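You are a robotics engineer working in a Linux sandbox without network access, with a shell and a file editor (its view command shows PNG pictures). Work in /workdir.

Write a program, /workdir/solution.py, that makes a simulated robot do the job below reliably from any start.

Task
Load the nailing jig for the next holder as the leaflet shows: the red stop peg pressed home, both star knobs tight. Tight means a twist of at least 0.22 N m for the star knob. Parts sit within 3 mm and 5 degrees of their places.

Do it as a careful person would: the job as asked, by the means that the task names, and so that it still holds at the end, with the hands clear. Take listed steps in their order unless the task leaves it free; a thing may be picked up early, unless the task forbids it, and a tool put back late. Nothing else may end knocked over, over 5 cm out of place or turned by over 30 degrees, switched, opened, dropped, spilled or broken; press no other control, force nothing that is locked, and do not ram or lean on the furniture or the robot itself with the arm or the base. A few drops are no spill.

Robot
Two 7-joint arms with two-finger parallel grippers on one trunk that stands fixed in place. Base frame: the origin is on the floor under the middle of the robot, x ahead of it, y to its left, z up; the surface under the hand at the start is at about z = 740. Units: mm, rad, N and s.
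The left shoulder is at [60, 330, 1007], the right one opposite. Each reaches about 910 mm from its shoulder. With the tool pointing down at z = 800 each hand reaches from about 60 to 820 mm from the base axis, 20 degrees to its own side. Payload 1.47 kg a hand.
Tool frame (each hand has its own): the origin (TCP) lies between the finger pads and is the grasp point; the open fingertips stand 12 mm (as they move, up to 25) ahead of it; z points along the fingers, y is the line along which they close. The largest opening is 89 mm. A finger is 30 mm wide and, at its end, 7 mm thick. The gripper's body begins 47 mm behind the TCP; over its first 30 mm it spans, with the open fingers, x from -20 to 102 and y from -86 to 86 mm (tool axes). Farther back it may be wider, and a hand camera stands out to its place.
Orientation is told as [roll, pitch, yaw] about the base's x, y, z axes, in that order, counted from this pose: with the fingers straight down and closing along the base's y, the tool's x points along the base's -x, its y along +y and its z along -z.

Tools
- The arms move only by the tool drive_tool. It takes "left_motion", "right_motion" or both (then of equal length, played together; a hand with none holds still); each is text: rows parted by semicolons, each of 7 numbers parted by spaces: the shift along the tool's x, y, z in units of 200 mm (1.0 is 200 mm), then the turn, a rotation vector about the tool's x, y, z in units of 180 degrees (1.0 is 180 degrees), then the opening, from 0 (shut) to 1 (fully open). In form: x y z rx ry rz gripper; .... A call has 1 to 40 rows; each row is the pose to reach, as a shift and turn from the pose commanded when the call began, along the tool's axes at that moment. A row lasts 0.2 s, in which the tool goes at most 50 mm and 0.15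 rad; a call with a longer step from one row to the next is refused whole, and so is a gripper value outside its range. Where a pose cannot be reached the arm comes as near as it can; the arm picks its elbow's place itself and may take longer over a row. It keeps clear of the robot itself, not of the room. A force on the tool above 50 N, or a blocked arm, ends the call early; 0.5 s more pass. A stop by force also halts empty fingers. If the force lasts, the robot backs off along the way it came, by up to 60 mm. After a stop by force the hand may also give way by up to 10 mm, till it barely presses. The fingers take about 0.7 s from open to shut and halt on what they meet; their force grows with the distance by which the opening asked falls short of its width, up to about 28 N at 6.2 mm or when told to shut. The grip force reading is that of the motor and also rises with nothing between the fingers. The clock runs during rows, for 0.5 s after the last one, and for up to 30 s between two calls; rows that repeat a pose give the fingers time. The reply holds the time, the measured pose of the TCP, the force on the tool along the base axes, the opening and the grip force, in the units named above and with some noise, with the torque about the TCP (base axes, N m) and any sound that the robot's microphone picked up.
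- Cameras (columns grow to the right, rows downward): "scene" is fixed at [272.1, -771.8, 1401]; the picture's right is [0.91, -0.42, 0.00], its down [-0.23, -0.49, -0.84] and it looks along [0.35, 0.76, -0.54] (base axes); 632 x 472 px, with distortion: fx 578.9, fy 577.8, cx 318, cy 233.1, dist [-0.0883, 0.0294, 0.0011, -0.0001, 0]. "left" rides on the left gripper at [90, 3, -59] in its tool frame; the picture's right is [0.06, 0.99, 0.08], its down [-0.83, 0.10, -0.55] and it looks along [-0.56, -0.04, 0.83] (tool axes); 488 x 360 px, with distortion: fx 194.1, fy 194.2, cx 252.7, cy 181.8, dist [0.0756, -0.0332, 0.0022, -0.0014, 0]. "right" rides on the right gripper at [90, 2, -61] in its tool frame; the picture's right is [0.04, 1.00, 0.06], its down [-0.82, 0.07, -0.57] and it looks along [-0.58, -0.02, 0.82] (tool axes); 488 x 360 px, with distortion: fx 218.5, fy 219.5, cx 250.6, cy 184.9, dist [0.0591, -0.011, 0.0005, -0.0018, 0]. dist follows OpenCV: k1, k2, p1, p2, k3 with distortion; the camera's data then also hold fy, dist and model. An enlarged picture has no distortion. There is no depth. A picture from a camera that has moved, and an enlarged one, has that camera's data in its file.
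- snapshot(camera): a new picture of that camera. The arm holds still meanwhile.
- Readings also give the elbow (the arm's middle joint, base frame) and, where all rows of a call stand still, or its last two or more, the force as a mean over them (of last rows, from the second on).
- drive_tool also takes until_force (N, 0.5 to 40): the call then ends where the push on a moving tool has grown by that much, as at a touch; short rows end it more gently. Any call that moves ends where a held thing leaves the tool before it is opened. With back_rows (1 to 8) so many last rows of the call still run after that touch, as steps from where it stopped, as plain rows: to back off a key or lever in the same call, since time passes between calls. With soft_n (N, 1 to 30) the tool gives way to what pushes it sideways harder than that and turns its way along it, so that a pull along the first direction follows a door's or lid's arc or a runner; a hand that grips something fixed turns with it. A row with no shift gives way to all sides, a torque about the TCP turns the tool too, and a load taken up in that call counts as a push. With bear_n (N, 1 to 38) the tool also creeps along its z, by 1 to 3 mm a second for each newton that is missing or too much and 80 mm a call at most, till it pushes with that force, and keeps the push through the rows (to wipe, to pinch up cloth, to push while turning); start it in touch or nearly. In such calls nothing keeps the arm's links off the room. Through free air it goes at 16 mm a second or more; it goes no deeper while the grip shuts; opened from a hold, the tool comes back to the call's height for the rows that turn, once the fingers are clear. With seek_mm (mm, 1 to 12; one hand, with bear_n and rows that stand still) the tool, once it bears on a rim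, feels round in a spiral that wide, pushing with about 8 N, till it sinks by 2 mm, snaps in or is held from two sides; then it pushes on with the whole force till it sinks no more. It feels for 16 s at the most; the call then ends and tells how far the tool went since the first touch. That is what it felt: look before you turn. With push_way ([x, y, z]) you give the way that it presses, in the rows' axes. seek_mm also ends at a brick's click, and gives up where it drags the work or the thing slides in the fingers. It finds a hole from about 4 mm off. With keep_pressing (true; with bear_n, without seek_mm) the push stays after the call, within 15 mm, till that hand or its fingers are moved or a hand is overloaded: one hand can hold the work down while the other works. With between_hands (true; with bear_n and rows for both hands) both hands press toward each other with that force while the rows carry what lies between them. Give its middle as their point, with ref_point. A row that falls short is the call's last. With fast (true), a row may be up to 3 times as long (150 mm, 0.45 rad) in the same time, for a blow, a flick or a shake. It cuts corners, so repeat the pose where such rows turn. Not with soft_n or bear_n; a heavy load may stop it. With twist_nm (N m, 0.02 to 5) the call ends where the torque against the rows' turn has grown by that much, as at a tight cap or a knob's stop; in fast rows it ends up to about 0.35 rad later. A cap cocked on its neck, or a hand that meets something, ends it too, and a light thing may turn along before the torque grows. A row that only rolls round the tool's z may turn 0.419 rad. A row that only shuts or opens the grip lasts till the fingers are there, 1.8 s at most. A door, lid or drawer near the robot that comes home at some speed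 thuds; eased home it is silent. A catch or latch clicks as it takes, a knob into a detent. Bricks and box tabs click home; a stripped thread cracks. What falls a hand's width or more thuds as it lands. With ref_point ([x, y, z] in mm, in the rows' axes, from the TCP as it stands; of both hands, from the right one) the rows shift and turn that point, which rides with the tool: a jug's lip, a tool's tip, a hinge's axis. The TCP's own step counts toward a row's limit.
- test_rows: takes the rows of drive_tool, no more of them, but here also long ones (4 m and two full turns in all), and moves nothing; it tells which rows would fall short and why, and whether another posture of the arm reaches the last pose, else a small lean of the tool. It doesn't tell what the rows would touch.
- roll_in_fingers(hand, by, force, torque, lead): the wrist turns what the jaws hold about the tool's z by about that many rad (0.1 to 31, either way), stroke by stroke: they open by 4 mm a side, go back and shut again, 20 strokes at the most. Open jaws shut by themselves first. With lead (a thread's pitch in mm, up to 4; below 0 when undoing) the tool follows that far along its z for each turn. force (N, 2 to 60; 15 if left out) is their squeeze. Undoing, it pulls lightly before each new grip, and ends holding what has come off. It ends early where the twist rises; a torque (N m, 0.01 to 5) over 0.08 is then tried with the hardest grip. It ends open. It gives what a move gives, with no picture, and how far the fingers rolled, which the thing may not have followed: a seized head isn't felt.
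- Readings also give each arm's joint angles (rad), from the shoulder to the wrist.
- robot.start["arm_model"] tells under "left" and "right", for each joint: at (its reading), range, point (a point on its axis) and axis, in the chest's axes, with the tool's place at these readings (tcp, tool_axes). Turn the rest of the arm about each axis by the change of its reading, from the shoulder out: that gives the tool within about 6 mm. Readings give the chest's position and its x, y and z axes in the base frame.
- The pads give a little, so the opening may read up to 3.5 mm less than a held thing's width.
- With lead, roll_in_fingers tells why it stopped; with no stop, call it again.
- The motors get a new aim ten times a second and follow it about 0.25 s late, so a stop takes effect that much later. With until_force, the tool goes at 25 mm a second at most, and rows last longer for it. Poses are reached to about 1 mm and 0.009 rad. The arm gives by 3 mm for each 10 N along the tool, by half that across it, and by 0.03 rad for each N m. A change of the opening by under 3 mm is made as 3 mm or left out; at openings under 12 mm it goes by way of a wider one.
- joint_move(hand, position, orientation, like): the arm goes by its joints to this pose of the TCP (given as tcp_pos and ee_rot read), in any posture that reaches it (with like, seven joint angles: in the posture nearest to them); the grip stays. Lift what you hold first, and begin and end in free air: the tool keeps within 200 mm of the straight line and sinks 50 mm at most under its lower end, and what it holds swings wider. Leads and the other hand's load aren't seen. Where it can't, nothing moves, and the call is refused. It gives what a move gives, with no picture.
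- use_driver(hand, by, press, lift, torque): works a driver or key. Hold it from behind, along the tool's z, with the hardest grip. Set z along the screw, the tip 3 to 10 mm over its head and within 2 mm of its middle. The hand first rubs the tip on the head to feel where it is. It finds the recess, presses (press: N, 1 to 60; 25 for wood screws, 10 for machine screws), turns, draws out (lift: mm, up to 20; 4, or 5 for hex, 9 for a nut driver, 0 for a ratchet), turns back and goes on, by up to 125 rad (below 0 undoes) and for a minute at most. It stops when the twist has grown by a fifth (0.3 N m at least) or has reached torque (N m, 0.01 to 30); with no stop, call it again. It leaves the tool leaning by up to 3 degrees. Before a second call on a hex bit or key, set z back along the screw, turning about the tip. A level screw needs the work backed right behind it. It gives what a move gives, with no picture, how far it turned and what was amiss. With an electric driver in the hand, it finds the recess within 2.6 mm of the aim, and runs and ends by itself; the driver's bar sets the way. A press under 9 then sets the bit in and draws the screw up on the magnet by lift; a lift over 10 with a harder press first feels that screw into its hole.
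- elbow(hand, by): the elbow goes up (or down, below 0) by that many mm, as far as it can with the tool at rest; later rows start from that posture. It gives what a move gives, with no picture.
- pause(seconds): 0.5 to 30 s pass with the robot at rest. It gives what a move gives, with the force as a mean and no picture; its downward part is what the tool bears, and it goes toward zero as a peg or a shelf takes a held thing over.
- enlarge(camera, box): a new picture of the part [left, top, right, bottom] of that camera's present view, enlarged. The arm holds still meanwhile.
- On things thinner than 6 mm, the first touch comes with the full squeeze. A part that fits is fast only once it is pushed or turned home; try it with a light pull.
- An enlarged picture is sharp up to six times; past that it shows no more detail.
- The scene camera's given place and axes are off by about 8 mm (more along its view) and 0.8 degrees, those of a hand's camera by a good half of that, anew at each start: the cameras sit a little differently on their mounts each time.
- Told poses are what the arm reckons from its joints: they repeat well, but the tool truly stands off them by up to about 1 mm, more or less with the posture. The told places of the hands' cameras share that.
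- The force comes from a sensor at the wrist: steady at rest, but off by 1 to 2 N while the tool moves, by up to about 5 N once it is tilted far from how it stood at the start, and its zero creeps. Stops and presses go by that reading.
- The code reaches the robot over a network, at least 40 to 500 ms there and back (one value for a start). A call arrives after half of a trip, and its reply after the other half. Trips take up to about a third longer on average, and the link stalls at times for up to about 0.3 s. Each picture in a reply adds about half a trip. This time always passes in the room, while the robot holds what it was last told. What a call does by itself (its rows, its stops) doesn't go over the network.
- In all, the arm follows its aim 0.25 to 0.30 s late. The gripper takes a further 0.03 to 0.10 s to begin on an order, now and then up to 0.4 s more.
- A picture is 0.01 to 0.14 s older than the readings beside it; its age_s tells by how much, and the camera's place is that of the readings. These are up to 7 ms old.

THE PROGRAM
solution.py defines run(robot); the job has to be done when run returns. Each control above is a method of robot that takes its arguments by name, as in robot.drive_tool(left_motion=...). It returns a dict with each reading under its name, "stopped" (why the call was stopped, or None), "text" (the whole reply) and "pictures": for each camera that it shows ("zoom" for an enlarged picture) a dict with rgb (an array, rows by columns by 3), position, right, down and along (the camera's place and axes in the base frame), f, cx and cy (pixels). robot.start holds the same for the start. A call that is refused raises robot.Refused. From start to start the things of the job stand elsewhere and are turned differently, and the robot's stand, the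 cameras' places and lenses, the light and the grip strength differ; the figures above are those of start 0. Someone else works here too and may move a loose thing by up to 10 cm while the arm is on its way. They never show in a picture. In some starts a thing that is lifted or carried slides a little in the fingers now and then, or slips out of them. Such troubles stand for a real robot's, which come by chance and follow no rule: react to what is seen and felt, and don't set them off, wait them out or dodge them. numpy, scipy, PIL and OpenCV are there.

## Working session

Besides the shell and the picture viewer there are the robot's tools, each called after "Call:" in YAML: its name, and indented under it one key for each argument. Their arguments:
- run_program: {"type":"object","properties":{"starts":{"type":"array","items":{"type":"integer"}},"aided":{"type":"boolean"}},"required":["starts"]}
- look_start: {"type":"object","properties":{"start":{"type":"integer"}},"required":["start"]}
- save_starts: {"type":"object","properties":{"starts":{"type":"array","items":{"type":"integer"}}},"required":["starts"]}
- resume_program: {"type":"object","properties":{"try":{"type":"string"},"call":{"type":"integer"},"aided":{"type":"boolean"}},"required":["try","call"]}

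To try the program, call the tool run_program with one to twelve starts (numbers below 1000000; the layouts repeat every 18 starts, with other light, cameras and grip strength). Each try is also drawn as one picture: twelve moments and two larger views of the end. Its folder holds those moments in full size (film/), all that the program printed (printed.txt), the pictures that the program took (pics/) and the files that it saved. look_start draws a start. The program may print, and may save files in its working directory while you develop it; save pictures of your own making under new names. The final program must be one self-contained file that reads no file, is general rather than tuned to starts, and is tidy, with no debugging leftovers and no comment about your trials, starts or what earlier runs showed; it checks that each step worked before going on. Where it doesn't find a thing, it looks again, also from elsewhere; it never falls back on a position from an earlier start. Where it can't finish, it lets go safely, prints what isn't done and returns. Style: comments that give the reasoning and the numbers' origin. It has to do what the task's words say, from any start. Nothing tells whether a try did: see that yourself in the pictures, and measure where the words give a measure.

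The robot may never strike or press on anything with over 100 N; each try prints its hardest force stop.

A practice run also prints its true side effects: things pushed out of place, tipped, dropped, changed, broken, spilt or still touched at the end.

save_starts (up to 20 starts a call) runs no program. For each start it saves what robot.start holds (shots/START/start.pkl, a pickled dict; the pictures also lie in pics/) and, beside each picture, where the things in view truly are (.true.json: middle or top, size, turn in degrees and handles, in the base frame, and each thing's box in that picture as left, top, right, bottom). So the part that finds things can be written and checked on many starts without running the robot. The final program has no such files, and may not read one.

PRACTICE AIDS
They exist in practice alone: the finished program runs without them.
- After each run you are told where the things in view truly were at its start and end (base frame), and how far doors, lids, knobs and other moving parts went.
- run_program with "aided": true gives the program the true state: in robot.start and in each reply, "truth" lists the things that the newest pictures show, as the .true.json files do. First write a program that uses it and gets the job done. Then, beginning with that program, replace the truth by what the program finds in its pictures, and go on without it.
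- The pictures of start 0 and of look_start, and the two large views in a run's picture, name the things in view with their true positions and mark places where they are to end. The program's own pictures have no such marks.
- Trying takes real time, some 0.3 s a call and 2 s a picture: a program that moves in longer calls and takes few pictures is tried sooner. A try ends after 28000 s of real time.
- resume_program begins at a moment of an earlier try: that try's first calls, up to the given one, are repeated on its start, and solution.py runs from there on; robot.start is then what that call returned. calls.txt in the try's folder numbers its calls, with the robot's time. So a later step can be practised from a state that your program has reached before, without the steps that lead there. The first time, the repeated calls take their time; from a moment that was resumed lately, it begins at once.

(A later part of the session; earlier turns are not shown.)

```bash
cd /workdir/dev; cat src/p1_geo.py src/p2_shapes.py
```

```text
from collections import namedtuple
from functools import lru_cache, partial
from itertools import chain, islice, product
from operator import itemgetter

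import cv2
import numpy as np
from scipy.spatial import cKDTree
from scipy.spatial.transform import Rotation

# --------------------------------------------------------------------------
# Poses: 4 x 4 matrices, mm and degrees
# --------------------------------------------------------------------------
EX, EY, EZ = np.eye(3)
FIRST = itemgetter(0)                      # options are tuples that begin with their cost or score


def shift(x=0.0, y=0.0, z=0.0):
    T = np.eye(4)
    T[:3, 3] = x, y, z
    return T


def turn(axis, degrees):
    T = np.eye(4)
    T[:3, :3] = cv2.Rodrigues(np.radians(degrees) * np.asarray(axis, float))[0]
    return T


def frame(x, y, z, origin):
    T = np.eye(4)
    T[:3] = np.array([x, y, z, origin]).T
    return T


def inv(T):
    return frame(*T[:3, :3], -T[:3, :3].T @ T[:3, 3])


def apply(T, points):
    return np.asarray(points, float) @ T[:3, :3].T + T[:3, 3]


def scaled(pose, scale):
    return frame(*pose[:3, :3].T, pose[:3, 3] * scale)


def raised(pose, height):
    return shift(0, 0, height) @ pose


def unit(v):
    return v / np.maximum(np.linalg.norm(v, axis=-1, keepdims=True), 1e-12)


def step_of(six):
    """The pose of a shift (mm) and a rotation vector (rad)."""
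    return shift(*six[:3]) @ turn(six[3:6], np.degrees(1.0))


def six_of(T):
    return np.r_[T[:3, 3], Rotation.from_matrix(T[:3, :3]).as_rotvec()]


def spread(mm, degrees):
    """How uncertain a pose is, along and about its own axes."""
    return np.r_[np.ones(3) * mm, np.radians(np.ones(3) * degrees)]


def differ(a, b, mm, degrees):
    return bool(np.any(np.abs(six_of(inv(a) @ b)) > spread(mm, degrees)))


def yaw_of(T):
    return np.degrees(np.arctan2(T[1, 0], T[0, 0]))


def wrap(degrees):
    return (degrees + 180.0) % 360.0 - 180.0


def angle(a, b):
    return np.degrees(np.arccos(np.clip(unit(a) @ unit(b), -1.0, 1.0)))


def levelled(pose, upward=EZ):
    """The pose tipped until its z is plumb; the side that now faces upward comes on top."""
    up = np.copysign(1.0, pose[:3, 2] @ upward) * pose[:3, 2]
    return pose @ turn(unit(np.cross(up, EZ)) @ pose[:3, :3], angle(up, EZ))


# --------------------------------------------------------------------------
# Shapes: the edges that a camera may see, and the faces that may hide them
# --------------------------------------------------------------------------
class Shape:
    def __init__(self):
        self.edges = []       # start, end and the normals of the two faces that meet there
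        self.smooth = []      # the edges of a rounded surface show only as its outline
        self.faces = []       # triangles
        self.rivals = []      # moves after which it looks nearly the same, and misleads a fit
        self.cache = {}

    def loft(self, rings, place=np.eye(4), smooth=(), round_rings=(), caps=True):
        """A solid through rings of equally many points, each anticlockwise seen from the next.

        smooth is True or lists the corners that are rounded off; round_rings does so for rings.
        """
        rings = apply(place, rings)
        count = rings.shape[1]
        after = np.roll(rings, -1, axis=1)
        sides = unit(np.cross(after[1:] - rings[:-1], rings[1:] - after[:-1]))
        ends = unit(np.cross(rings, after).sum(1))
        normals = np.concatenate([[np.tile(-ends[0], (count, 1))], sides,
                                  [np.tile(ends[-1], (count, 1))]])
        for k in range(len(rings)):
            self.edges += list(np.stack([rings[k], after[k], normals[k], normals[k + 1]], 1))
            self.smooth += [k in round_rings] * count
        for k in range(len(rings) - 1):
            self.edges += list(np.stack([rings[k], rings[k + 1], sides[k],
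                                         np.roll(sides[k], 1, axis=0)], 1))
            self.smooth += [smooth is True or i in smooth for i in range(count)]
        # A third of a round thing's facets is enough to tell what it hides.
        rings = rings[:, ::3] if smooth is True else rings
        after = np.roll(rings, -1, axis=1)
        for k in range(len(rings) - 1):
            self.faces += list(np.stack([rings[k], after[k], after[k + 1]], 1))
            self.faces += list(np.stack([rings[k], after[k + 1], rings[k + 1]], 1))
        if caps:
            for a, b in ((after[0], rings[0]), (rings[-1], after[-1])):
                self.faces += list(np.stack([np.tile(a.mean(0), (len(a), 1)), a, b], 1))
        return self

    def prism(self, outline, low, high, place=np.eye(4), **style):
        return self.loft([level(outline, low), level(outline, high)], place, **style)

    def lathe(self, profile, place=np.eye(4), **style):
        """A turned solid from (radius, height) pairs."""
        return self.loft([level(circle(r), z) for r, z in profile], place, smooth=True, **style)

    def mark(self, outline, place):
        """An outline on a flat face: the mouth of a hole, the head of a screw."""
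        ring = apply(place, level(outline, 0.0))
        normal = np.tile(place[:3, 2], (len(ring), 1))
        self.edges += list(np.stack([ring, np.roll(ring, -1, axis=0), normal, normal], 1))
        self.smooth += [False] * len(ring)
        return self

    def samples(self, spacing):
        """Points along the edges, evenly spaced, each with its edge's direction and faces."""
        if spacing not in self.cache:
            edges = np.array(self.edges)
            span = edges[:, 1] - edges[:, 0]
            length = np.linalg.norm(span, axis=1)
            ends = np.cumsum(length)
            at = np.arange(spacing / 2, ends[-1], spacing)
            index = np.searchsorted(ends, at)
            share = 1 - (ends[index] - at) / length[index]
            self.cache[spacing] = dict(
                point=edges[index, 0] + share[:, None] * span[index], along=unit(span[index]),
                normals=edges[index, 2:], smooth=np.array(self.smooth)[index])
        return self.cache[spacing]

    def surface(self, spacing):
        """Points about spacing apart, all over the faces and along the edges."""
        if ("surface", spacing) not in self.cache:
            origin, a, b = self.triangles().transpose(1, 0, 2)
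            a, b = a - origin, b - origin
            areas = np.cumsum(np.linalg.norm(np.cross(a, b), axis=1)) / (2 * spacing ** 2)
            count = np.arange(int(areas[-1]))
            face = np.searchsorted(areas, count + 0.5)
            u, v = np.outer([0.754878, 0.569840], count) % 1     # the R2 sequence spreads evenly
            u, v = np.where(u + v > 1, [1 - u, 1 - v], [u, v])[..., None]
            edges = self.samples(spacing)
            self.cache["surface", spacing] = np.r_[origin[face] + u * a[face] + v * b[face],
                                                   edges["point"][~edges["smooth"]]]
        return self.cache["surface", spacing]

    def corners(self):
        """Those of the box around the shape."""
        ends = np.array(self.edges)[:, 0]
        return np.stack(np.meshgrid(*np.c_[ends.min(0), ends.max(0)]), -1).reshape(-1, 3)

    def triangles(self):
        if "faces" not in self.cache:
            self.cache["faces"] = np.array(self.faces)
        return self.cache["faces"]


def level(outline, z):
    return np.c_[np.asarray(outline, float), np.full(len(outline), z)]


def circle(radius, count=36):
    a = np.arange(count) * 2 * np.pi / count
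    return radius * np.c_[np.cos(a), np.sin(a)]


def oblong(x, y):
    return np.array([(-x, -y), (x, -y), (x, y), (-x, y)], float)


def mirrored(half):
    """The outline whose half at y < 0 is given, in the order of rising x."""
    half = np.asarray(half, float)
    return np.r_[half, half[::-1] * (1, -1)]


# --------------------------------------------------------------------------
# The things. Sizes are measured from enlarged pictures; all things share one scale, which is
# found anew on the jig. Tapered parts have x toward the narrow end, and z up.
# --------------------------------------------------------------------------
UPRIGHT = frame(EX, EZ, -EY, [0, 0, 0])    # stands an outline up in the x-z plane
ACROSS = frame(EY, EZ, EX, [0, 0, 0])      # stands it up in the y-z plane
TAPER = 4.72                               # of the jig, core, face slat and guide, each side
PLATE_THICK = 18.3
STUD_X, STUD_TOP = 72.6, 96.2
PEG_HOLE = (0.0, -62.8)
SLAT_THICK = 7.55
SIDE_TOP = 73.35                           # the side slats' level edge, over the plate
SIDE_TAPER, SIDE_HALF, FACE_HALF = 3.6, 27.99, 41.89
CORE_BODY, CORE_TOP, CORE_HANDLE = 40.3, 59.0, 21.6
GUIDE_THICK, GUIDE_TOP, GUIDE_HANDLE = 6.0, 28.0, 18.0
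KNOB_TOP, HUB_HIGH, HUB_WIDE = 17.1, 6.0, 17.2
PEG_TOP, PEG_HEAD, PEG_TIP = 84.1, 39.4, 13.0     # from its shoulder, which rests on the hole's rim
BLOCK_TOP = 21.8
SLOT_PITCH, SLOT_FLOOR = 45.47, 8.0


def side_frame(side):
    """Along the core's flank, on the far (+1) or the near (-1) side of the jig."""
    return shift(0, side * 33.75, 0) @ turn(EZ, -side * TAPER)


def jig_shape():
    """Origin: the middle of the plate's top; y runs toward the two pins."""
    shape = Shape().prism(oblong(125.87, 85.81), -PLATE_THICK, 0)
    for x, y in oblong(111.05, 70.71):
        shape.mark(circle(3.09), shift(x, y, 0.3))
    shape.mark(circle(6.09), shift(*PEG_HOLE, 0))
    ramp = [(-75.73, 0), (78.23, 0), (78.23, 27.21), (-75.73, 7.82)]
    stop = [(-89.15, 0), (-75.67, 0), (-75.67, 17.94), (-78.02, 23.15), (-89.15, 23.15)]
    fence = np.array([(8.62, 0), (18.56, 0), (18.56, 38.34), (10.82, 38.34), (8.62, 34.2)])
    core_stop = np.array([(61.14, 0), (66.72, 0), (66.72, 9.07), (63.0, 9.07), (61.14, 5.87)])
    for s in (-1, 1):
        shape.prism(ramp, *sorted([0, -s * 8.75]), side_frame(s) @ UPRIGHT)
        shape.prism(stop, *sorted([s * 0.77, -s * 9.41]), side_frame(s) @ UPRIGHT)
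        shape.prism((fence * (s, 1))[::s], -62.9, 62.16, side_frame(s) @ ACROSS)
        shape.prism((core_stop * (s, 1))[::s], -14.17, 14.17, UPRIGHT)
        shape.lathe([(3.85, 0), (3.85, STUD_TOP - 1.9), (3.02, STUD_TOP)], shift(s * STUD_X))
    for along in (-46.58, 44.5):
        shape.lathe([(3.98, 35.3), (3.98, 83.7), (1.5, 89.0)],
                    side_frame(1) @ shift(along, 12.94), round_rings=(0, 1))
    return shape


def tapered(length, width, degrees=TAPER):
    rise = np.tan(np.radians(degrees)) * length
    return mirrored([(-length, -width - rise), (length, -width + rise)])


def add_handle(shape, length, width, low, high, radius):
    """A bar with rounded corners and top edges."""
    def ring(inset, z):
        arc = np.radians([0, 30, 60, 90])
        return level(np.concatenate([
            corner + (radius - inset) * np.c_[np.cos(arc + a), np.sin(arc + a)]
            for corner, a in zip(oblong(length - radius, width - radius),
                                 np.radians([180, 270, 0, 90]))]), z)
    rings = [ring(0, low)] + [ring(radius * i, high - radius * d) for i, d in
                              ((0, 1), (0.134, 0.5), (0.5, 0.134), (0.95, 0))]
    return shape.loft(rings, smooth=range(16), round_rings=(1, 2, 4))


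def core_shape():
    rings = [level(tapered(60.52 - inset, 33.43 - inset), z)
             for inset, z in ((1.9, 0), (0, 3.5), (0, CORE_BODY - 4.1), (2.0, CORE_BODY))]
    return add_handle(Shape().loft(rings), 40.42, CORE_HANDLE / 2, CORE_BODY, CORE_TOP, 2.4)


def guide_shape():
    shape = Shape().prism(tapered(86.75, 41.5), 0, GUIDE_THICK)
    for s in (-1, 1):
        shape.mark(circle(4.62), shift(s * STUD_X, 0, GUIDE_THICK))
        for t in (-1, 1):
            shape.mark(circle(2.93), shift(s * 50.43, t * (37.59 - s * 4.15), GUIDE_THICK + 0.2))
    return add_handle(shape, 24.0, GUIDE_HANDLE / 2, GUIDE_THICK, GUIDE_TOP, 3.0)


def slat_shape(length, width, degrees, ears, notch_x, notch_y):
    """A tapered board with a notch in each end; origin in its middle, z through its thickness."""
    (_, wide), (_, narrow) = tapered(length, width, degrees)[:2]
    outline = mirrored([(notch_x[0], -notch_y[0]), (-length, wide + ears[0]), (-length, wide),
                        (length, narrow), (length, narrow + ears[1]), (notch_x[1], -notch_y[1])])
    shape = Shape().prism(outline, -SLAT_THICK / 2, SLAT_THICK / 2)
    # Seen edge on, only the short edges tell where a slat ends: they count threefold.
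    shape.edges += shape.edges[-len(outline):] * 2
    shape.smooth += [False] * len(outline) * 2
    return shape


def knob_shape():
    """Six lobes, one of them along x."""
    def star(inset, z):
        radius = 17.28 + 1.83 * np.cos(np.arange(72) * np.pi / 6) - inset
        return level(radius[:, None] * circle(1.0, 72), z)
    rings = [star(0.88, HUB_HIGH), star(0, HUB_HIGH + 1.2), star(0, KNOB_TOP - 1.2), star(0.88, KNOB_TOP)]
    shape = Shape().loft(rings, smooth=True, round_rings=(1, 2))
    shape.lathe([(HUB_WIDE / 2, 0), (HUB_WIDE / 2, HUB_HIGH)])
    # Black on black, the hub hardly shows; the hole tells which side is up, and counts threefold.
    for end in (shift(0, 0, KNOB_TOP), turn(EX, 180)) * 3:
        shape.mark(circle(4.28), end)
    # Turned over, it may lie on the same spot, or with its star in the same place.
    sides = [np.eye(4)] + [shift(0, 0, z) @ turn(EX, 180) for z in (KNOB_TOP, KNOB_TOP + HUB_HIGH)]
    shape.rivals = [turn(EZ, yaw) @ side for side in sides for yaw in range(0, 60, 10)][1:]
    return shape


def peg_shape():
    profile = [(9.06, 0), (9.06, 42.7), (PEG_HEAD / 2, 58.75), (PEG_HEAD / 2, 80.9), (17.3, PEG_TOP)]
    return Shape().lathe(profile, round_rings=(2,)).lathe([(6.0, -PEG_TIP), (6.0, 0)])


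def rack_shape():
    shape = Shape().prism(oblong(93.1, 65.69), 0, 23.6)
    for slot in (-1, 0, 1):
        shape.mark(oblong(83.04, 4.73), shift(0, slot * SLOT_PITCH, 23.6))
    return shape


def tip_ahead(opening):
    """How far the fingertips stand ahead of the TCP: each swings on a 55 mm link."""
    return 12.0 + np.sqrt(55.0 ** 2 - (opening / 2 - 8.935) ** 2) - 42.04


@lru_cache(maxsize=200)
def finger_shape(opening):
    """Pad, plate and rib of both fingers, in the tool frame."""
    def blade(width, end, radius):
        arc = np.radians([0, 30, 60, 90])
        corner = np.c_[width - radius * (1 - np.cos(arc)), end - radius * (1 - np.sin(arc))]
        return np.r_[[(-width, -44), (width, -44)], corner, corner[::-1] * (-1, 1)]
    shape = Shape()
    for half_turn in (0, 180):
        place = turn(EZ, half_turn) @ shift(0, -opening / 2, tip_ahead(opening)) @ UPRIGHT
        for outline, inner, outer in ((blade(14.57, -1.09, 2.7), 0, 1.97),
                                      (blade(15.89, 0, 3.6), 1.97, 6.88),
                                      (blade(7.93, -8.4, 4.75), 6.88, 10.76)):
            shape.prism(outline, inner, outer, place, smooth=range(2, 10))
    return shape


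@lru_cache(maxsize=200)
def hand_shape(opening):
    """Roughly the knuckles, the palm, the wrist and the box on its back."""
    root, half = tip_ahead(opening) - 38.0, opening / 2
    shape = Shape()
    for half_turn in (0, 180):
        knuckle = [(half, root), (half + 16, root), (half + 38, root - 24), (62, -80), (0, -80)]
        shape.prism(knuckle[::-1], -18, 18, turn(EZ, half_turn) @ ACROSS)
    shape.prism(oblong(20, 36), -76, -47).prism(oblong(40, 56), -250, -76)
    return shape.prism(oblong(11, 24), -140, -85, shift(-50))


def camera_shape(x, y, z):
    """The hand's camera with its lens at this place, and the bracket that runs to the wrist."""
    outline = [(x + 14, z + 11), (x - 15, z - 6), (40, -150), (40, -190), (x + 38, z - 25)]
    return Shape().prism(outline, -18, 18, shift(0, y, 0) @ UPRIGHT)


SHAPES = {
    "jig": jig_shape(), "core": core_shape(), "guide": guide_shape(), "knob": knob_shape(),
    "peg": peg_shape(), "rack": rack_shape(),
    "leaflet": Shape().prism(oblong(260, 0.5), 0, 330),
    "block": Shape().prism(oblong(26.25, 26.25), 0, BLOCK_TOP),
    "side": slat_shape(76.69, SIDE_HALF, SIDE_TAPER, (3.5, 3.3), (-65.8, 65.8), (17.59, 10.29)),
    "face": slat_shape(79.65, FACE_HALF, TAPER, (5.5, 5.2), (-66.56, 65.91), (27.0, 16.2)),
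}
KINDS = {shape: kind for kind, shape in SHAPES.items()}
```

```bash
cd /workdir/dev; cat src/p3_vision.py
```

```text
# --------------------------------------------------------------------------
# Seeing. Colours change from start to start, so things are known by their edges alone.
# --------------------------------------------------------------------------
class Body:
    """A shape at a pose: in the base frame, or in the tool frame of the arm that carries it."""

    def __init__(self, shape, pose, scale=1.0, arm=None):
        self.shape, self.pose, self.scale, self.arm = shape, pose, scale, arm
        self.play = spread(2.5, 2)         # how far off the pose may be when it is next looked at
        self.kind = KINDS.get(shape)
        self.racked = False
        self.stray = False                 # it has fallen or was left lying askew

    def surface(self, spacing):
        return apply(self.pose, self.shape.surface(spacing) * self.scale)

    def matrix(self, view):
        """From the shape's own coordinates to those of the view's camera."""
        if self.arm is view.arm:
            T = inv(view.arm.mount @ view.arm.fix) @ self.pose
        else:
            T = inv(view.camera) @ (view.tools[self.arm] @ self.pose if self.arm else self.pose)
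        return T @ np.diag([self.scale] * 3 + [1.0])


class Outlook:
    """What a hand's camera has before it, with the hands as they stand now."""

    def __init__(self, arm, arms):
        self.arm, self.told = arm, arm.tool @ arm.mount
        self.tools = {other: other.tool for other in arms}
        self.slack = np.eye(4)             # how far the arm truly stood off its told pose
        self.f, self.centre = arm.lens["f"], np.array([arm.lens["cx"], arm.lens["cy"]])
        self.size = np.array(arm.lens["rgb"].shape[1::-1])
        self.fingers = Body(finger_shape(arm.opening), np.eye(4), arm=arm)
        self.screens = [Body(hand_shape(other.opening), np.eye(4), arm=other) for other in arms]
        self.screens += [Body(shape, np.eye(4), arm=other) for other in arms if other is not arm
                         for shape in (finger_shape(other.opening), other.camera)]

    @property
    def camera(self):
        return self.told @ self.slack @ self.arm.fix

    def project(self, q):
        return self.centre + self.f * q[..., :2] / np.maximum(q[..., 2:], 1.0)

    def visible(self, body, others, spacing):
        """The body's edge points that show: in its own frame, the camera's, and the picture's."""
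        samples, T = body.shape.samples(spacing), body.matrix(self)
        q = apply(T, samples["point"])
        at = self.project(q)
        along = samples["along"] @ T[:3, :3].T
        along = along[:, :2] - q[:, :2] / np.maximum(q[:, 2:], 1.0) * along[:, 2:]
        shown = np.flatnonzero(
            faces_us(samples, q @ T[:3, :3]) & (q[:, 2] > 20) & (np.linalg.norm(along, axis=1) > 0.25)
            & np.all((at > 4) & (at < self.size - 5), axis=1))
        cover = dict.fromkeys([body, self.fingers, *others, *self.screens])
        faces = np.concatenate([apply(b.matrix(self), b.shape.triangles()) for b in cover])
        shown = shown[~hidden(q[shown], faces)]
        return samples["point"][shown], q[shown], at[shown], unit(along[shown])


class View(Outlook):
    """An enlarged picture; those have no distortion."""

    def __init__(self, arm, arms, picture):
        super().__init__(arm, arms)
        self.told = camera_pose(picture)
        self.f, self.centre = picture["f"], np.array([picture["cx"], picture["cy"]])
        self.lens = np.array([[self.f, 0, self.centre[0]], [0, self.f, self.centre[1]], [0, 0, 1]])
        self.stand = (arm, *np.round(arm.aim[:3, 3]))    # views from one stand share its slack
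        self.rgb = np.asarray(picture["rgb"])
        self.size = np.array(self.rgb.shape[1::-1])
        # The square root evens out contrast and grain between bright and dark parts.
        self.image = cv2.GaussianBlur(np.sqrt(255.0 * (self.rgb.astype(np.float32) + 4)), (0, 0), 0.8)
        self.grain = float(np.median(np.linalg.norm(self.image[2:] - self.image[:-2], axis=2))) / 2

    def without(self, bodies):
        """The image with these bodies and the hands blanked out."""
        mask = np.zeros(self.image.shape[:2], np.uint8)
        for body in (*bodies, self.fingers, *self.screens):
            faces = apply(body.matrix(self), body.shape.triangles())
            for face in self.project(faces[faces[..., 2].min(1) > 10]):
                cv2.fillConvexPoly(mask, np.round(face).astype(np.int32), 1)
        return np.where(mask[..., None], np.float32(np.nan), self.image)

    def top_view(self, image, corner, cell, size):
        """The image as it lies on the x-y plane of the corner's frame, in cells of (x, y) mm."""
        warp = self.lens @ (inv(self.camera) @ corner)[:3, [0, 1, 3]] * (*cell, 1)
        return cv2.warpPerspective(image, warp, size, borderValue=[np.nan] * 3,
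                                   flags=cv2.INTER_LINEAR | cv2.WARP_INVERSE_MAP)

    def edges_near(self, at, along, reach):
        """Colour steps across each edge point, within reach px: their offsets and strengths 0..1."""
        normal = np.c_[-along[:, 1], along[:, 0]]
        offsets = np.arange(-reach - 2.0, reach + 2.5)
        profile = 0.0
        for aside in (-2, 0, 2):
            grid = ((at + aside * along)[:, None] + offsets[:, None] * normal[:, None]).astype(np.float32)
            profile += cv2.remap(self.image, grid, None, cv2.INTER_CUBIC, borderMode=cv2.BORDER_REPLICATE)
        slope = np.linalg.norm(profile[:, 2:] - profile[:, :-2], axis=2) / 6
        before, peak, after = slope[:, :-2], slope[:, 1:-1], slope[:, 2:]
        strength = np.clip((peak - 1.2 * self.grain) / (4 * self.grain + 4), 0, 1)
        strength *= (peak > before) & (peak >= after)
        place = offsets[2:-2] + 0.5 * (before - after) / np.minimum(before - 2 * peak + after, -1e-6)
        return normal, place, strength


def faces_us(samples, rays):
    """An edge shows if one of its faces does; on a rounded surface, if just one does."""
    front = np.einsum("nkj,nj->nk", samples["normals"], rays) < 0
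    return np.where(samples["smooth"], front[:, 0] != front[:, 1], front.any(1))


def hidden(points, faces):
    """Which points (camera frame) lie more than 0.8 mm behind one of the triangles."""
    normal = np.cross(faces[:, 1] - faces[:, 0], faces[:, 2] - faces[:, 0])
    faces = faces[(normal * faces[:, 0]).sum(1) < -1e-3]
    if not len(faces) or not len(points):
        return np.zeros(len(points), bool)
    solve = np.linalg.inv(faces.transpose(0, 2, 1)).astype(np.float32)
    a, b, c = (points.astype(np.float32) @ solve[:, i].T for i in range(3))
    behind = a + b + c > 1 + 0.8 / np.linalg.norm(points, axis=1, keepdims=True)
    return ((a >= 0) & (b >= 0) & (c >= 0) & behind).any(1)


def gliding(body, normal, mm, degrees):
    """The spread of a body that may slide on a plane and turn on it: on the table, between pads."""
    across = np.abs(normal @ body.pose[:3, :3]) > 0.7
    return spread(np.where(across, 0.7, mm), np.where(across, degrees, 0.6))


def fit(views, free, others=(), reaches=(3, 2, 1.2, 0.8), calibrate=False, spacing=1.5):
    """Move the free bodies {body: spread} until their edges lie on those of the pictures.

    Others only hide them. Reaches tell, round by round, how many mm away an edge is looked for.
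    The first view's told pose counts as true. With calibrate, the first body's scale and the
    cameras' places on the hands are fitted too, helped by the fingers, whose place is known.
    """
    bodies, arms = list(free), list(dict.fromkeys(view.arm for view in views))
    stands = {}
    for view in views:
        stands.setdefault(view.stand, []).append(view)
    stands = list(stands.values())
    # Told poses are good to about 0.5 mm; the camera's mount to 5 mm (more along its view)
    # and 0.5 degrees.
    prior = np.concatenate([free[body] for body in bodies]
                           + [spread(0.5, 0.08) if k else spread(1e-4, 1e-5) for k in range(len(stands))]
                           + [part * (1.0 if calibrate else 1e-5)
                              for part in [spread([5, 5, 10], 0.5)] * len(arms) + [np.array([0.05])]])
    mounts = 6 * (len(bodies) + len(stands))
    total = np.zeros(len(prior))
    for reach in reaches:
        rows, places, strengths = [], [], []
        for k, stand in enumerate(stands):
            for view in stand:
                for i, body in enumerate(bodies + [view.fingers] * calibrate):
                    own, q, at, along = view.visible(body, [*bodies, *others], spacing)
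                    if len(q) < 4:
                        continue
                    mm = np.median(q[:, 2]) / view.f
                    normal, place, strength = view.edges_near(at, along, int(max(3, reach / mm + 1)))
                    # How far an edge moves across itself, in mm, when its point moves.
                    pull = np.c_[normal, -(normal * q[:, :2]).sum(1) / q[:, 2]] * view.f * mm / q[:, 2:]
                    by_camera = -np.c_[pull, np.cross(q, pull)]
                    J = np.zeros((len(q), len(prior)))
                    J[:, mounts + 6 * arms.index(view.arm):][:, :6] = by_camera
                    if body.arm is not view.arm:
                        J[:, 6 * (len(bodies) + k):][:, :6] = by_camera
                    if i < len(bodies):
                        pull = pull @ body.matrix(view)[:3, :3]
                        J[:, 6 * i:][:, :6] = np.c_[pull / body.scale, np.cross(own, pull)]
                        J[:, -1] = (pull * own).sum(1) * (i == 0)
                    best = np.argsort(-strength * np.exp(-0.5 * (place * mm / reach) ** 2), axis=1)[:, :3]
                    rows.append(J)
                    places.append(np.take_along_axis(place, best, 1) * mm)
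                    strengths.append(np.take_along_axis(strength, best, 1))
        if not rows:
            return
        J, places, strengths = (np.concatenate(v) for v in (rows, places, strengths))
        step, every = np.zeros(len(prior)), np.arange(len(J))
        for width in np.geomspace(reach / 2, reach / 5, 6):
            # Each point takes its likeliest edge; far ones count less as the width shrinks.
            misses = places - (J @ step)[:, None]
            weights = strengths / (1 + (misses / width) ** 2) ** 2
            pick = weights.argmax(1)
            weight = weights[every, pick] * spacing / (15 * width ** 2)   # 15 mm of edge err alike
            step += np.linalg.solve((J.T * weight) @ J + np.diag(prior ** -2.0),
                                    J.T @ (weight * misses[every, pick]) - (total + step) / prior ** 2)
        total += step
        for i, body in enumerate(bodies):
            body.pose = body.pose @ step_of(step[6 * i:])
        for k, stand in enumerate(stands):
            for view in stand:
                view.slack = view.slack @ step_of(step[6 * (len(bodies) + k):])
        if calibrate:
            bodies[0].scale *= 1 + step[-1]
            for k, arm in enumerate(arms):
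                arm.fix = arm.fix @ step_of(step[mounts + 6 * k:])


def support(views, body, others=(), crosswise=False):
    """How well the pictures bear a body out, 0..1: the edge strength found on its edges, less
    what is found beside them, as on any grained surface. With crosswise, only edges count that
    run across most of the others. A short piece of edge proves little, so some mm more count as
    not found."""
    spacing = 1.5
    found, count = 0.0, (60 if crosswise else 20) / spacing
    for view in views:
        _, q, at, along = view.visible(body, others, spacing)
        if len(q):
            near = np.maximum(0.35 * view.f / q[:, 2:], 0.8)
            _, place, strength = view.edges_near(at, along, int(4 * near.max() + 1))
            strength = np.minimum(2 * strength, 1.0)     # a faint edge in the right place counts in full
            on = (strength * (np.abs(place) < near)).max(1)
            beside = (strength * (np.abs(np.abs(place) - 3.5 * near) < near / 2)).max(1)
            counts = ~(crosswise & (np.abs(along @ np.linalg.eigh(along.T @ along)[1][:, 1]) > 0.9))
            found, count = found + counts @ (on - 0.5 * beside), count + counts.sum()
    return found / count


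def edge_field(image):
    """Per pixel a complex number: twice the direction of the colour step, its strength 0..1."""
    gx, gy = (np.nan_to_num(cv2.Sobel(image, -1, *d) / 8) for d in ((1, 0), (0, 1)))
    double = ((gx * gx - gy * gy).sum(2) + 2j * (gx * gy).sum(2)).astype(np.complex64)
    size = np.sqrt(np.abs(double))
    return double / (size * (size + 3.0) + 1e-6)


def agreement(field, heading):
    """Strength times cos^8 of the angle to an edge of this heading (rad), less its mean."""
    size = np.abs(field) + 1e-6
    cosine = (field * np.exp(-2j * np.asarray(heading)).astype(np.complex64)).real / size
    return size * ((0.5 - 0.5 * cosine) ** 4 - 0.27)


def grid(ranges, cell):
    """All shifts along x, y, z within +- ranges, about cell mm apart."""
    axes = [np.linspace(-r, r, 2 * int(round(r / c)) + 1) for r, c in zip(ranges, np.ones(3) * cell)]
    poses = np.tile(np.eye(4), (np.prod([len(a) for a in axes]), 1, 1))
    poses[:, :3, 3] = np.stack(np.meshgrid(*axes), -1).reshape(-1, 3)
    return poses


def scan(views, body, moves, others=(), cell=1.5, count=3):
    """The best few of many poses body.pose @ move, by the edges that they meet."""
    scores = np.zeros(len(moves))
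    for view in views:
        own, q, _, along = view.visible(body, others, 2.0)
        if len(q) < 4:
            continue
        thin = slice(None, None, len(q) // 150 + 1)
        shrink = min(1.0, np.median(q[:, 2]) / view.f / (0.7 * cell))
        field = edge_field(cv2.resize(view.image, None, fx=shrink, fy=shrink, interpolation=cv2.INTER_AREA))
        T = body.matrix(view) @ np.diag([1 / body.scale] * 3 + [1.0]) @ moves
        q = (own[thin] * body.scale) @ T[:, :3, :3].transpose(0, 2, 1) + T[:, None, :3, 3]
        at = np.floor((view.project(q) + 0.5) * shrink).astype(int)
        inside = np.all((at >= 0) & (at < field.shape[::-1]), axis=2)
        met = field[at[..., 1] * inside, at[..., 0] * inside] * inside
        scores += agreement(met, np.arctan2(along[thin, 1], along[thin, 0])).sum(1) * thin.step
    corners = body.shape.corners() @ moves[:, :3, :3].transpose(0, 2, 1) + moves[:, None, :3, 3]
    found = []
    for _ in range(count):
        best = scores.argmax()
        found.append(body.pose @ moves[best])
        scores[np.abs(corners - corners[best]).max((1, 2)) < 1.7 * cell] = -np.inf
    return found


def choose(views, body, poses, uncertain, others=(), reaches=(3, 2, 1.2, 0.8)):
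    """Fit the body from each of these poses and keep the one borne out best; gives its support.
    The first is the likeliest: another has to be clearly better."""
    results = []
    for pose, move in product(poses, [np.eye(4)] + body.shape.rivals):
        body.pose = pose @ scaled(move, body.scale)
        for view in views:
            view.slack = np.eye(4)
        fit(views, {body: uncertain}, others, reaches)
        results.append((support(views, body, others), body.pose, [view.slack for view in views]))
    best, body.pose, slacks = max(results, key=lambda result: result[0] + 0.03 * (result is results[0]))
    for view, slack in zip(views, slacks):
        view.slack = slack
    return best


def search(view, body, yaws, low, high, count, known=()):
    """The best count places for a body that lies as it does, anywhere between two corners (x, y).

    The edges that it shows from above are slid over top views of the picture, one top view for
    each height, and score where they meet edges of the same direction.
    """
    cell, bins = 2.0, 12
    rest = body.pose @ np.diag([body.scale] * 3 + [1.0])
    rest[:2, 3] = 0.0
    samples = body.shape.samples(2.0)
    points, along = apply(rest, samples["point"]), unit(samples["along"] @ rest[:3, :3].T)
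    eye = np.array([0.0, 0.0, rest[2, 3] + 400.0])
    shown = np.flatnonzero(faces_us(samples, (points - eye) @ rest[:3, :3]) & (np.abs(along[:, 2]) < 0.3))
    shown = shown[~hidden(points[shown] - eye, apply(rest, body.shape.triangles()) - eye)]
    shown = shown[::len(shown) // 200 + 1]
    points, along = points[shown], along[shown]
    rim = int(np.linalg.norm(points[:, :2], axis=1).max() / cell) + 2
    nx, ny = ((np.asarray(high) - low) / cell).astype(int) + 1
    spots = np.array([points[:, :2] @ turn(EZ, yaw)[:2, :2].T for yaw in yaws]) / cell
    spots = np.round(spots).astype(int) + rim
    headings = np.degrees(np.arctan2(along[:, 1], along[:, 0])) + np.asarray(yaws)[:, None]
    headings = np.round(headings * bins / 180).astype(int) % bins
    heights = np.round(points[:, 2] / 3)
    image = view.without(known)
    # Short edges count as much as long ones, or any long straight line would score well.
    lengthwise = np.abs(along[:, 0]) > np.abs(along[:, 1])
    weights = np.where(lengthwise, 0.5 / max(lengthwise.sum(), 1), 0.5 / max((~lengthwise).sum(), 1))
    scores = np.zeros((len(yaws), ny, nx), np.float32)
    for height in np.unique(heights):
        layer = np.flatnonzero(heights == height)
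        corner = shift(*np.asarray(low) - rim * cell, points[layer, 2].mean())
        field = edge_field(view.top_view(image, corner, (cell, cell), (nx + 2 * rim, ny + 2 * rim)))
        answers = [agreement(field, np.pi * k / bins) for k in range(bins)]
        for score, spot, heading in zip(scores, spots[:, layer], headings[:, layer]):
            for (x, y), k, weight in zip(spot, heading, weights[layer]):
                cv2.scaleAdd(answers[k][y:y + ny, x:x + nx], weight, score, score)
    found = []
    for _ in range(count):
        k, y, x = np.unravel_index(scores.argmax(), scores.shape)
        pose = turn(EZ, yaws[k]) @ body.pose
        pose[:2, 3] = np.asarray(low) + cell * np.array([x, y])
        found.append((scores[k, y, x], pose))
        alike = np.abs(wrap(np.asarray(yaws) - yaws[k])) < 40
        scores[alike, max(y - 5, 0):y + 6, max(x - 5, 0):x + 6] = -np.inf
    return found


def relief(views, heights):
    """Points in space on the first view's edges. The other views, taken from beside it, are laid
    over it by way of one level plane after another: at a point's own height they all agree."""
    def window(image):
        return cv2.GaussianBlur(cv2.transform(image * image, np.ones((1, 3))), (9, 9), 1.8)[rows, columns]
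    first, eye = views[0], views[0].camera[:3, 3]
    rays = first.camera[:3, :3] @ np.linalg.inv(first.lens)
    rows, columns = np.nonzero(cv2.Canny(cv2.convertScaleAbs(first.image), 8 * first.grain + 4,
                                         12 * first.grain + 10, L2gradient=True))
    own, *details = [view.without([]) - cv2.GaussianBlur(view.image, (0, 0), 3) for view in views]
    misfit = np.zeros((len(heights), len(rows)))
    for (layer, height), (view, detail) in product(zip(misfit, heights), zip(views[1:], details)):
        plane = np.outer(eye - view.camera[:3, 3], EZ) + (height - eye[2]) * np.eye(3)
        laid = cv2.warpPerspective(detail, view.lens @ view.camera[:3, :3].T @ plane @ rays, own.shape[1::-1],
                                   flags=cv2.INTER_LINEAR | cv2.WARP_INVERSE_MAP, borderValue=[np.nan] * 3)
        # 0 for equal patches, 1 for unrelated ones; capped, as one view may have the point hidden.
        layer += np.fmin(window(own - laid) / (window(own) + window(laid)), 0.5) / len(details)
    least, height = misfit.min(0), heights[misfit.argmin(0)]
    rival = np.where(np.abs(heights[:, None] - height) > 8, misfit, 1.0).min(0)
    rays = np.c_[columns, rows, np.ones(len(rows))] @ rays.T
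    points = eye + rays * ((height - eye[2]) / rays[:, 2])[:, None]
    return points[(least < 0.2) & (rival > least + 0.08)]


def clumps(points, radius, count):
    """The fullest few balls of this radius; points with hardly a neighbour are noise."""
    def crowd(radius):
        return cKDTree(points).query_ball_point(points, radius, return_length=True)
    points = points[crowd(5) > 5]
    for _ in range(count):
        if len(points) < 25:
            return
        inside = np.linalg.norm(points - points[crowd(0.7 * radius).argmax()], axis=1) < 1.6 * radius
        if inside.sum() >= 25:
            yield points[inside]
        points = points[~inside]


def matches(points, body, floor, count):
    """The best few poses above the floor that lay the body's surface through these points: from
    many turns of it, each point is drawn again and again to the nearest spot of the surface."""
    surface = body.shape.surface(1.5) * body.scale
    tree, points = cKDTree(surface), points[::len(points) // 120 + 1]
    turns = Rotation.random(200, 0).as_matrix()
    origins = points.mean(0) - turns @ surface.mean(0)
    # The points were seen from above: they tell where its top is, not its middle.
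    origins[:, 2] = np.percentile(points[:, 2], 97) - (turns[:, 2] @ surface[::11].T).max(1)
    for width in np.geomspace(15, 1.5, 50):
        distances, nearest = tree.query((points - origins[:, None]) @ turns, eps=0.2)
        weights = 1 / (1 + (distances / width) ** 2) ** 2
        shares = (weights / weights.sum(1, keepdims=True))[..., None]
        seen, own = (shares * points).sum(1), (shares * surface[nearest]).sum(1)
        U, _, V = np.linalg.svd((shares * (points - seen[:, None])).transpose(0, 2, 1) @ surface[nearest])
        U[..., 2] *= np.linalg.det(U @ V)[:, None]
        turns = U @ V
        origins = seen - np.einsum("nij,nj->ni", turns, own)
    found = []
    for k in np.argsort(-weights.sum(1)):
        pose = frame(*turns[k].T, origins[k])
        spots = apply(pose, surface[::23])
        if (len(found) < count and spots[:, 2].min() > floor - 5
                and all(tree.query(apply(inv(other), spots))[0].max() > 4 for other in found)):
            found.append(pose)
    return found
```

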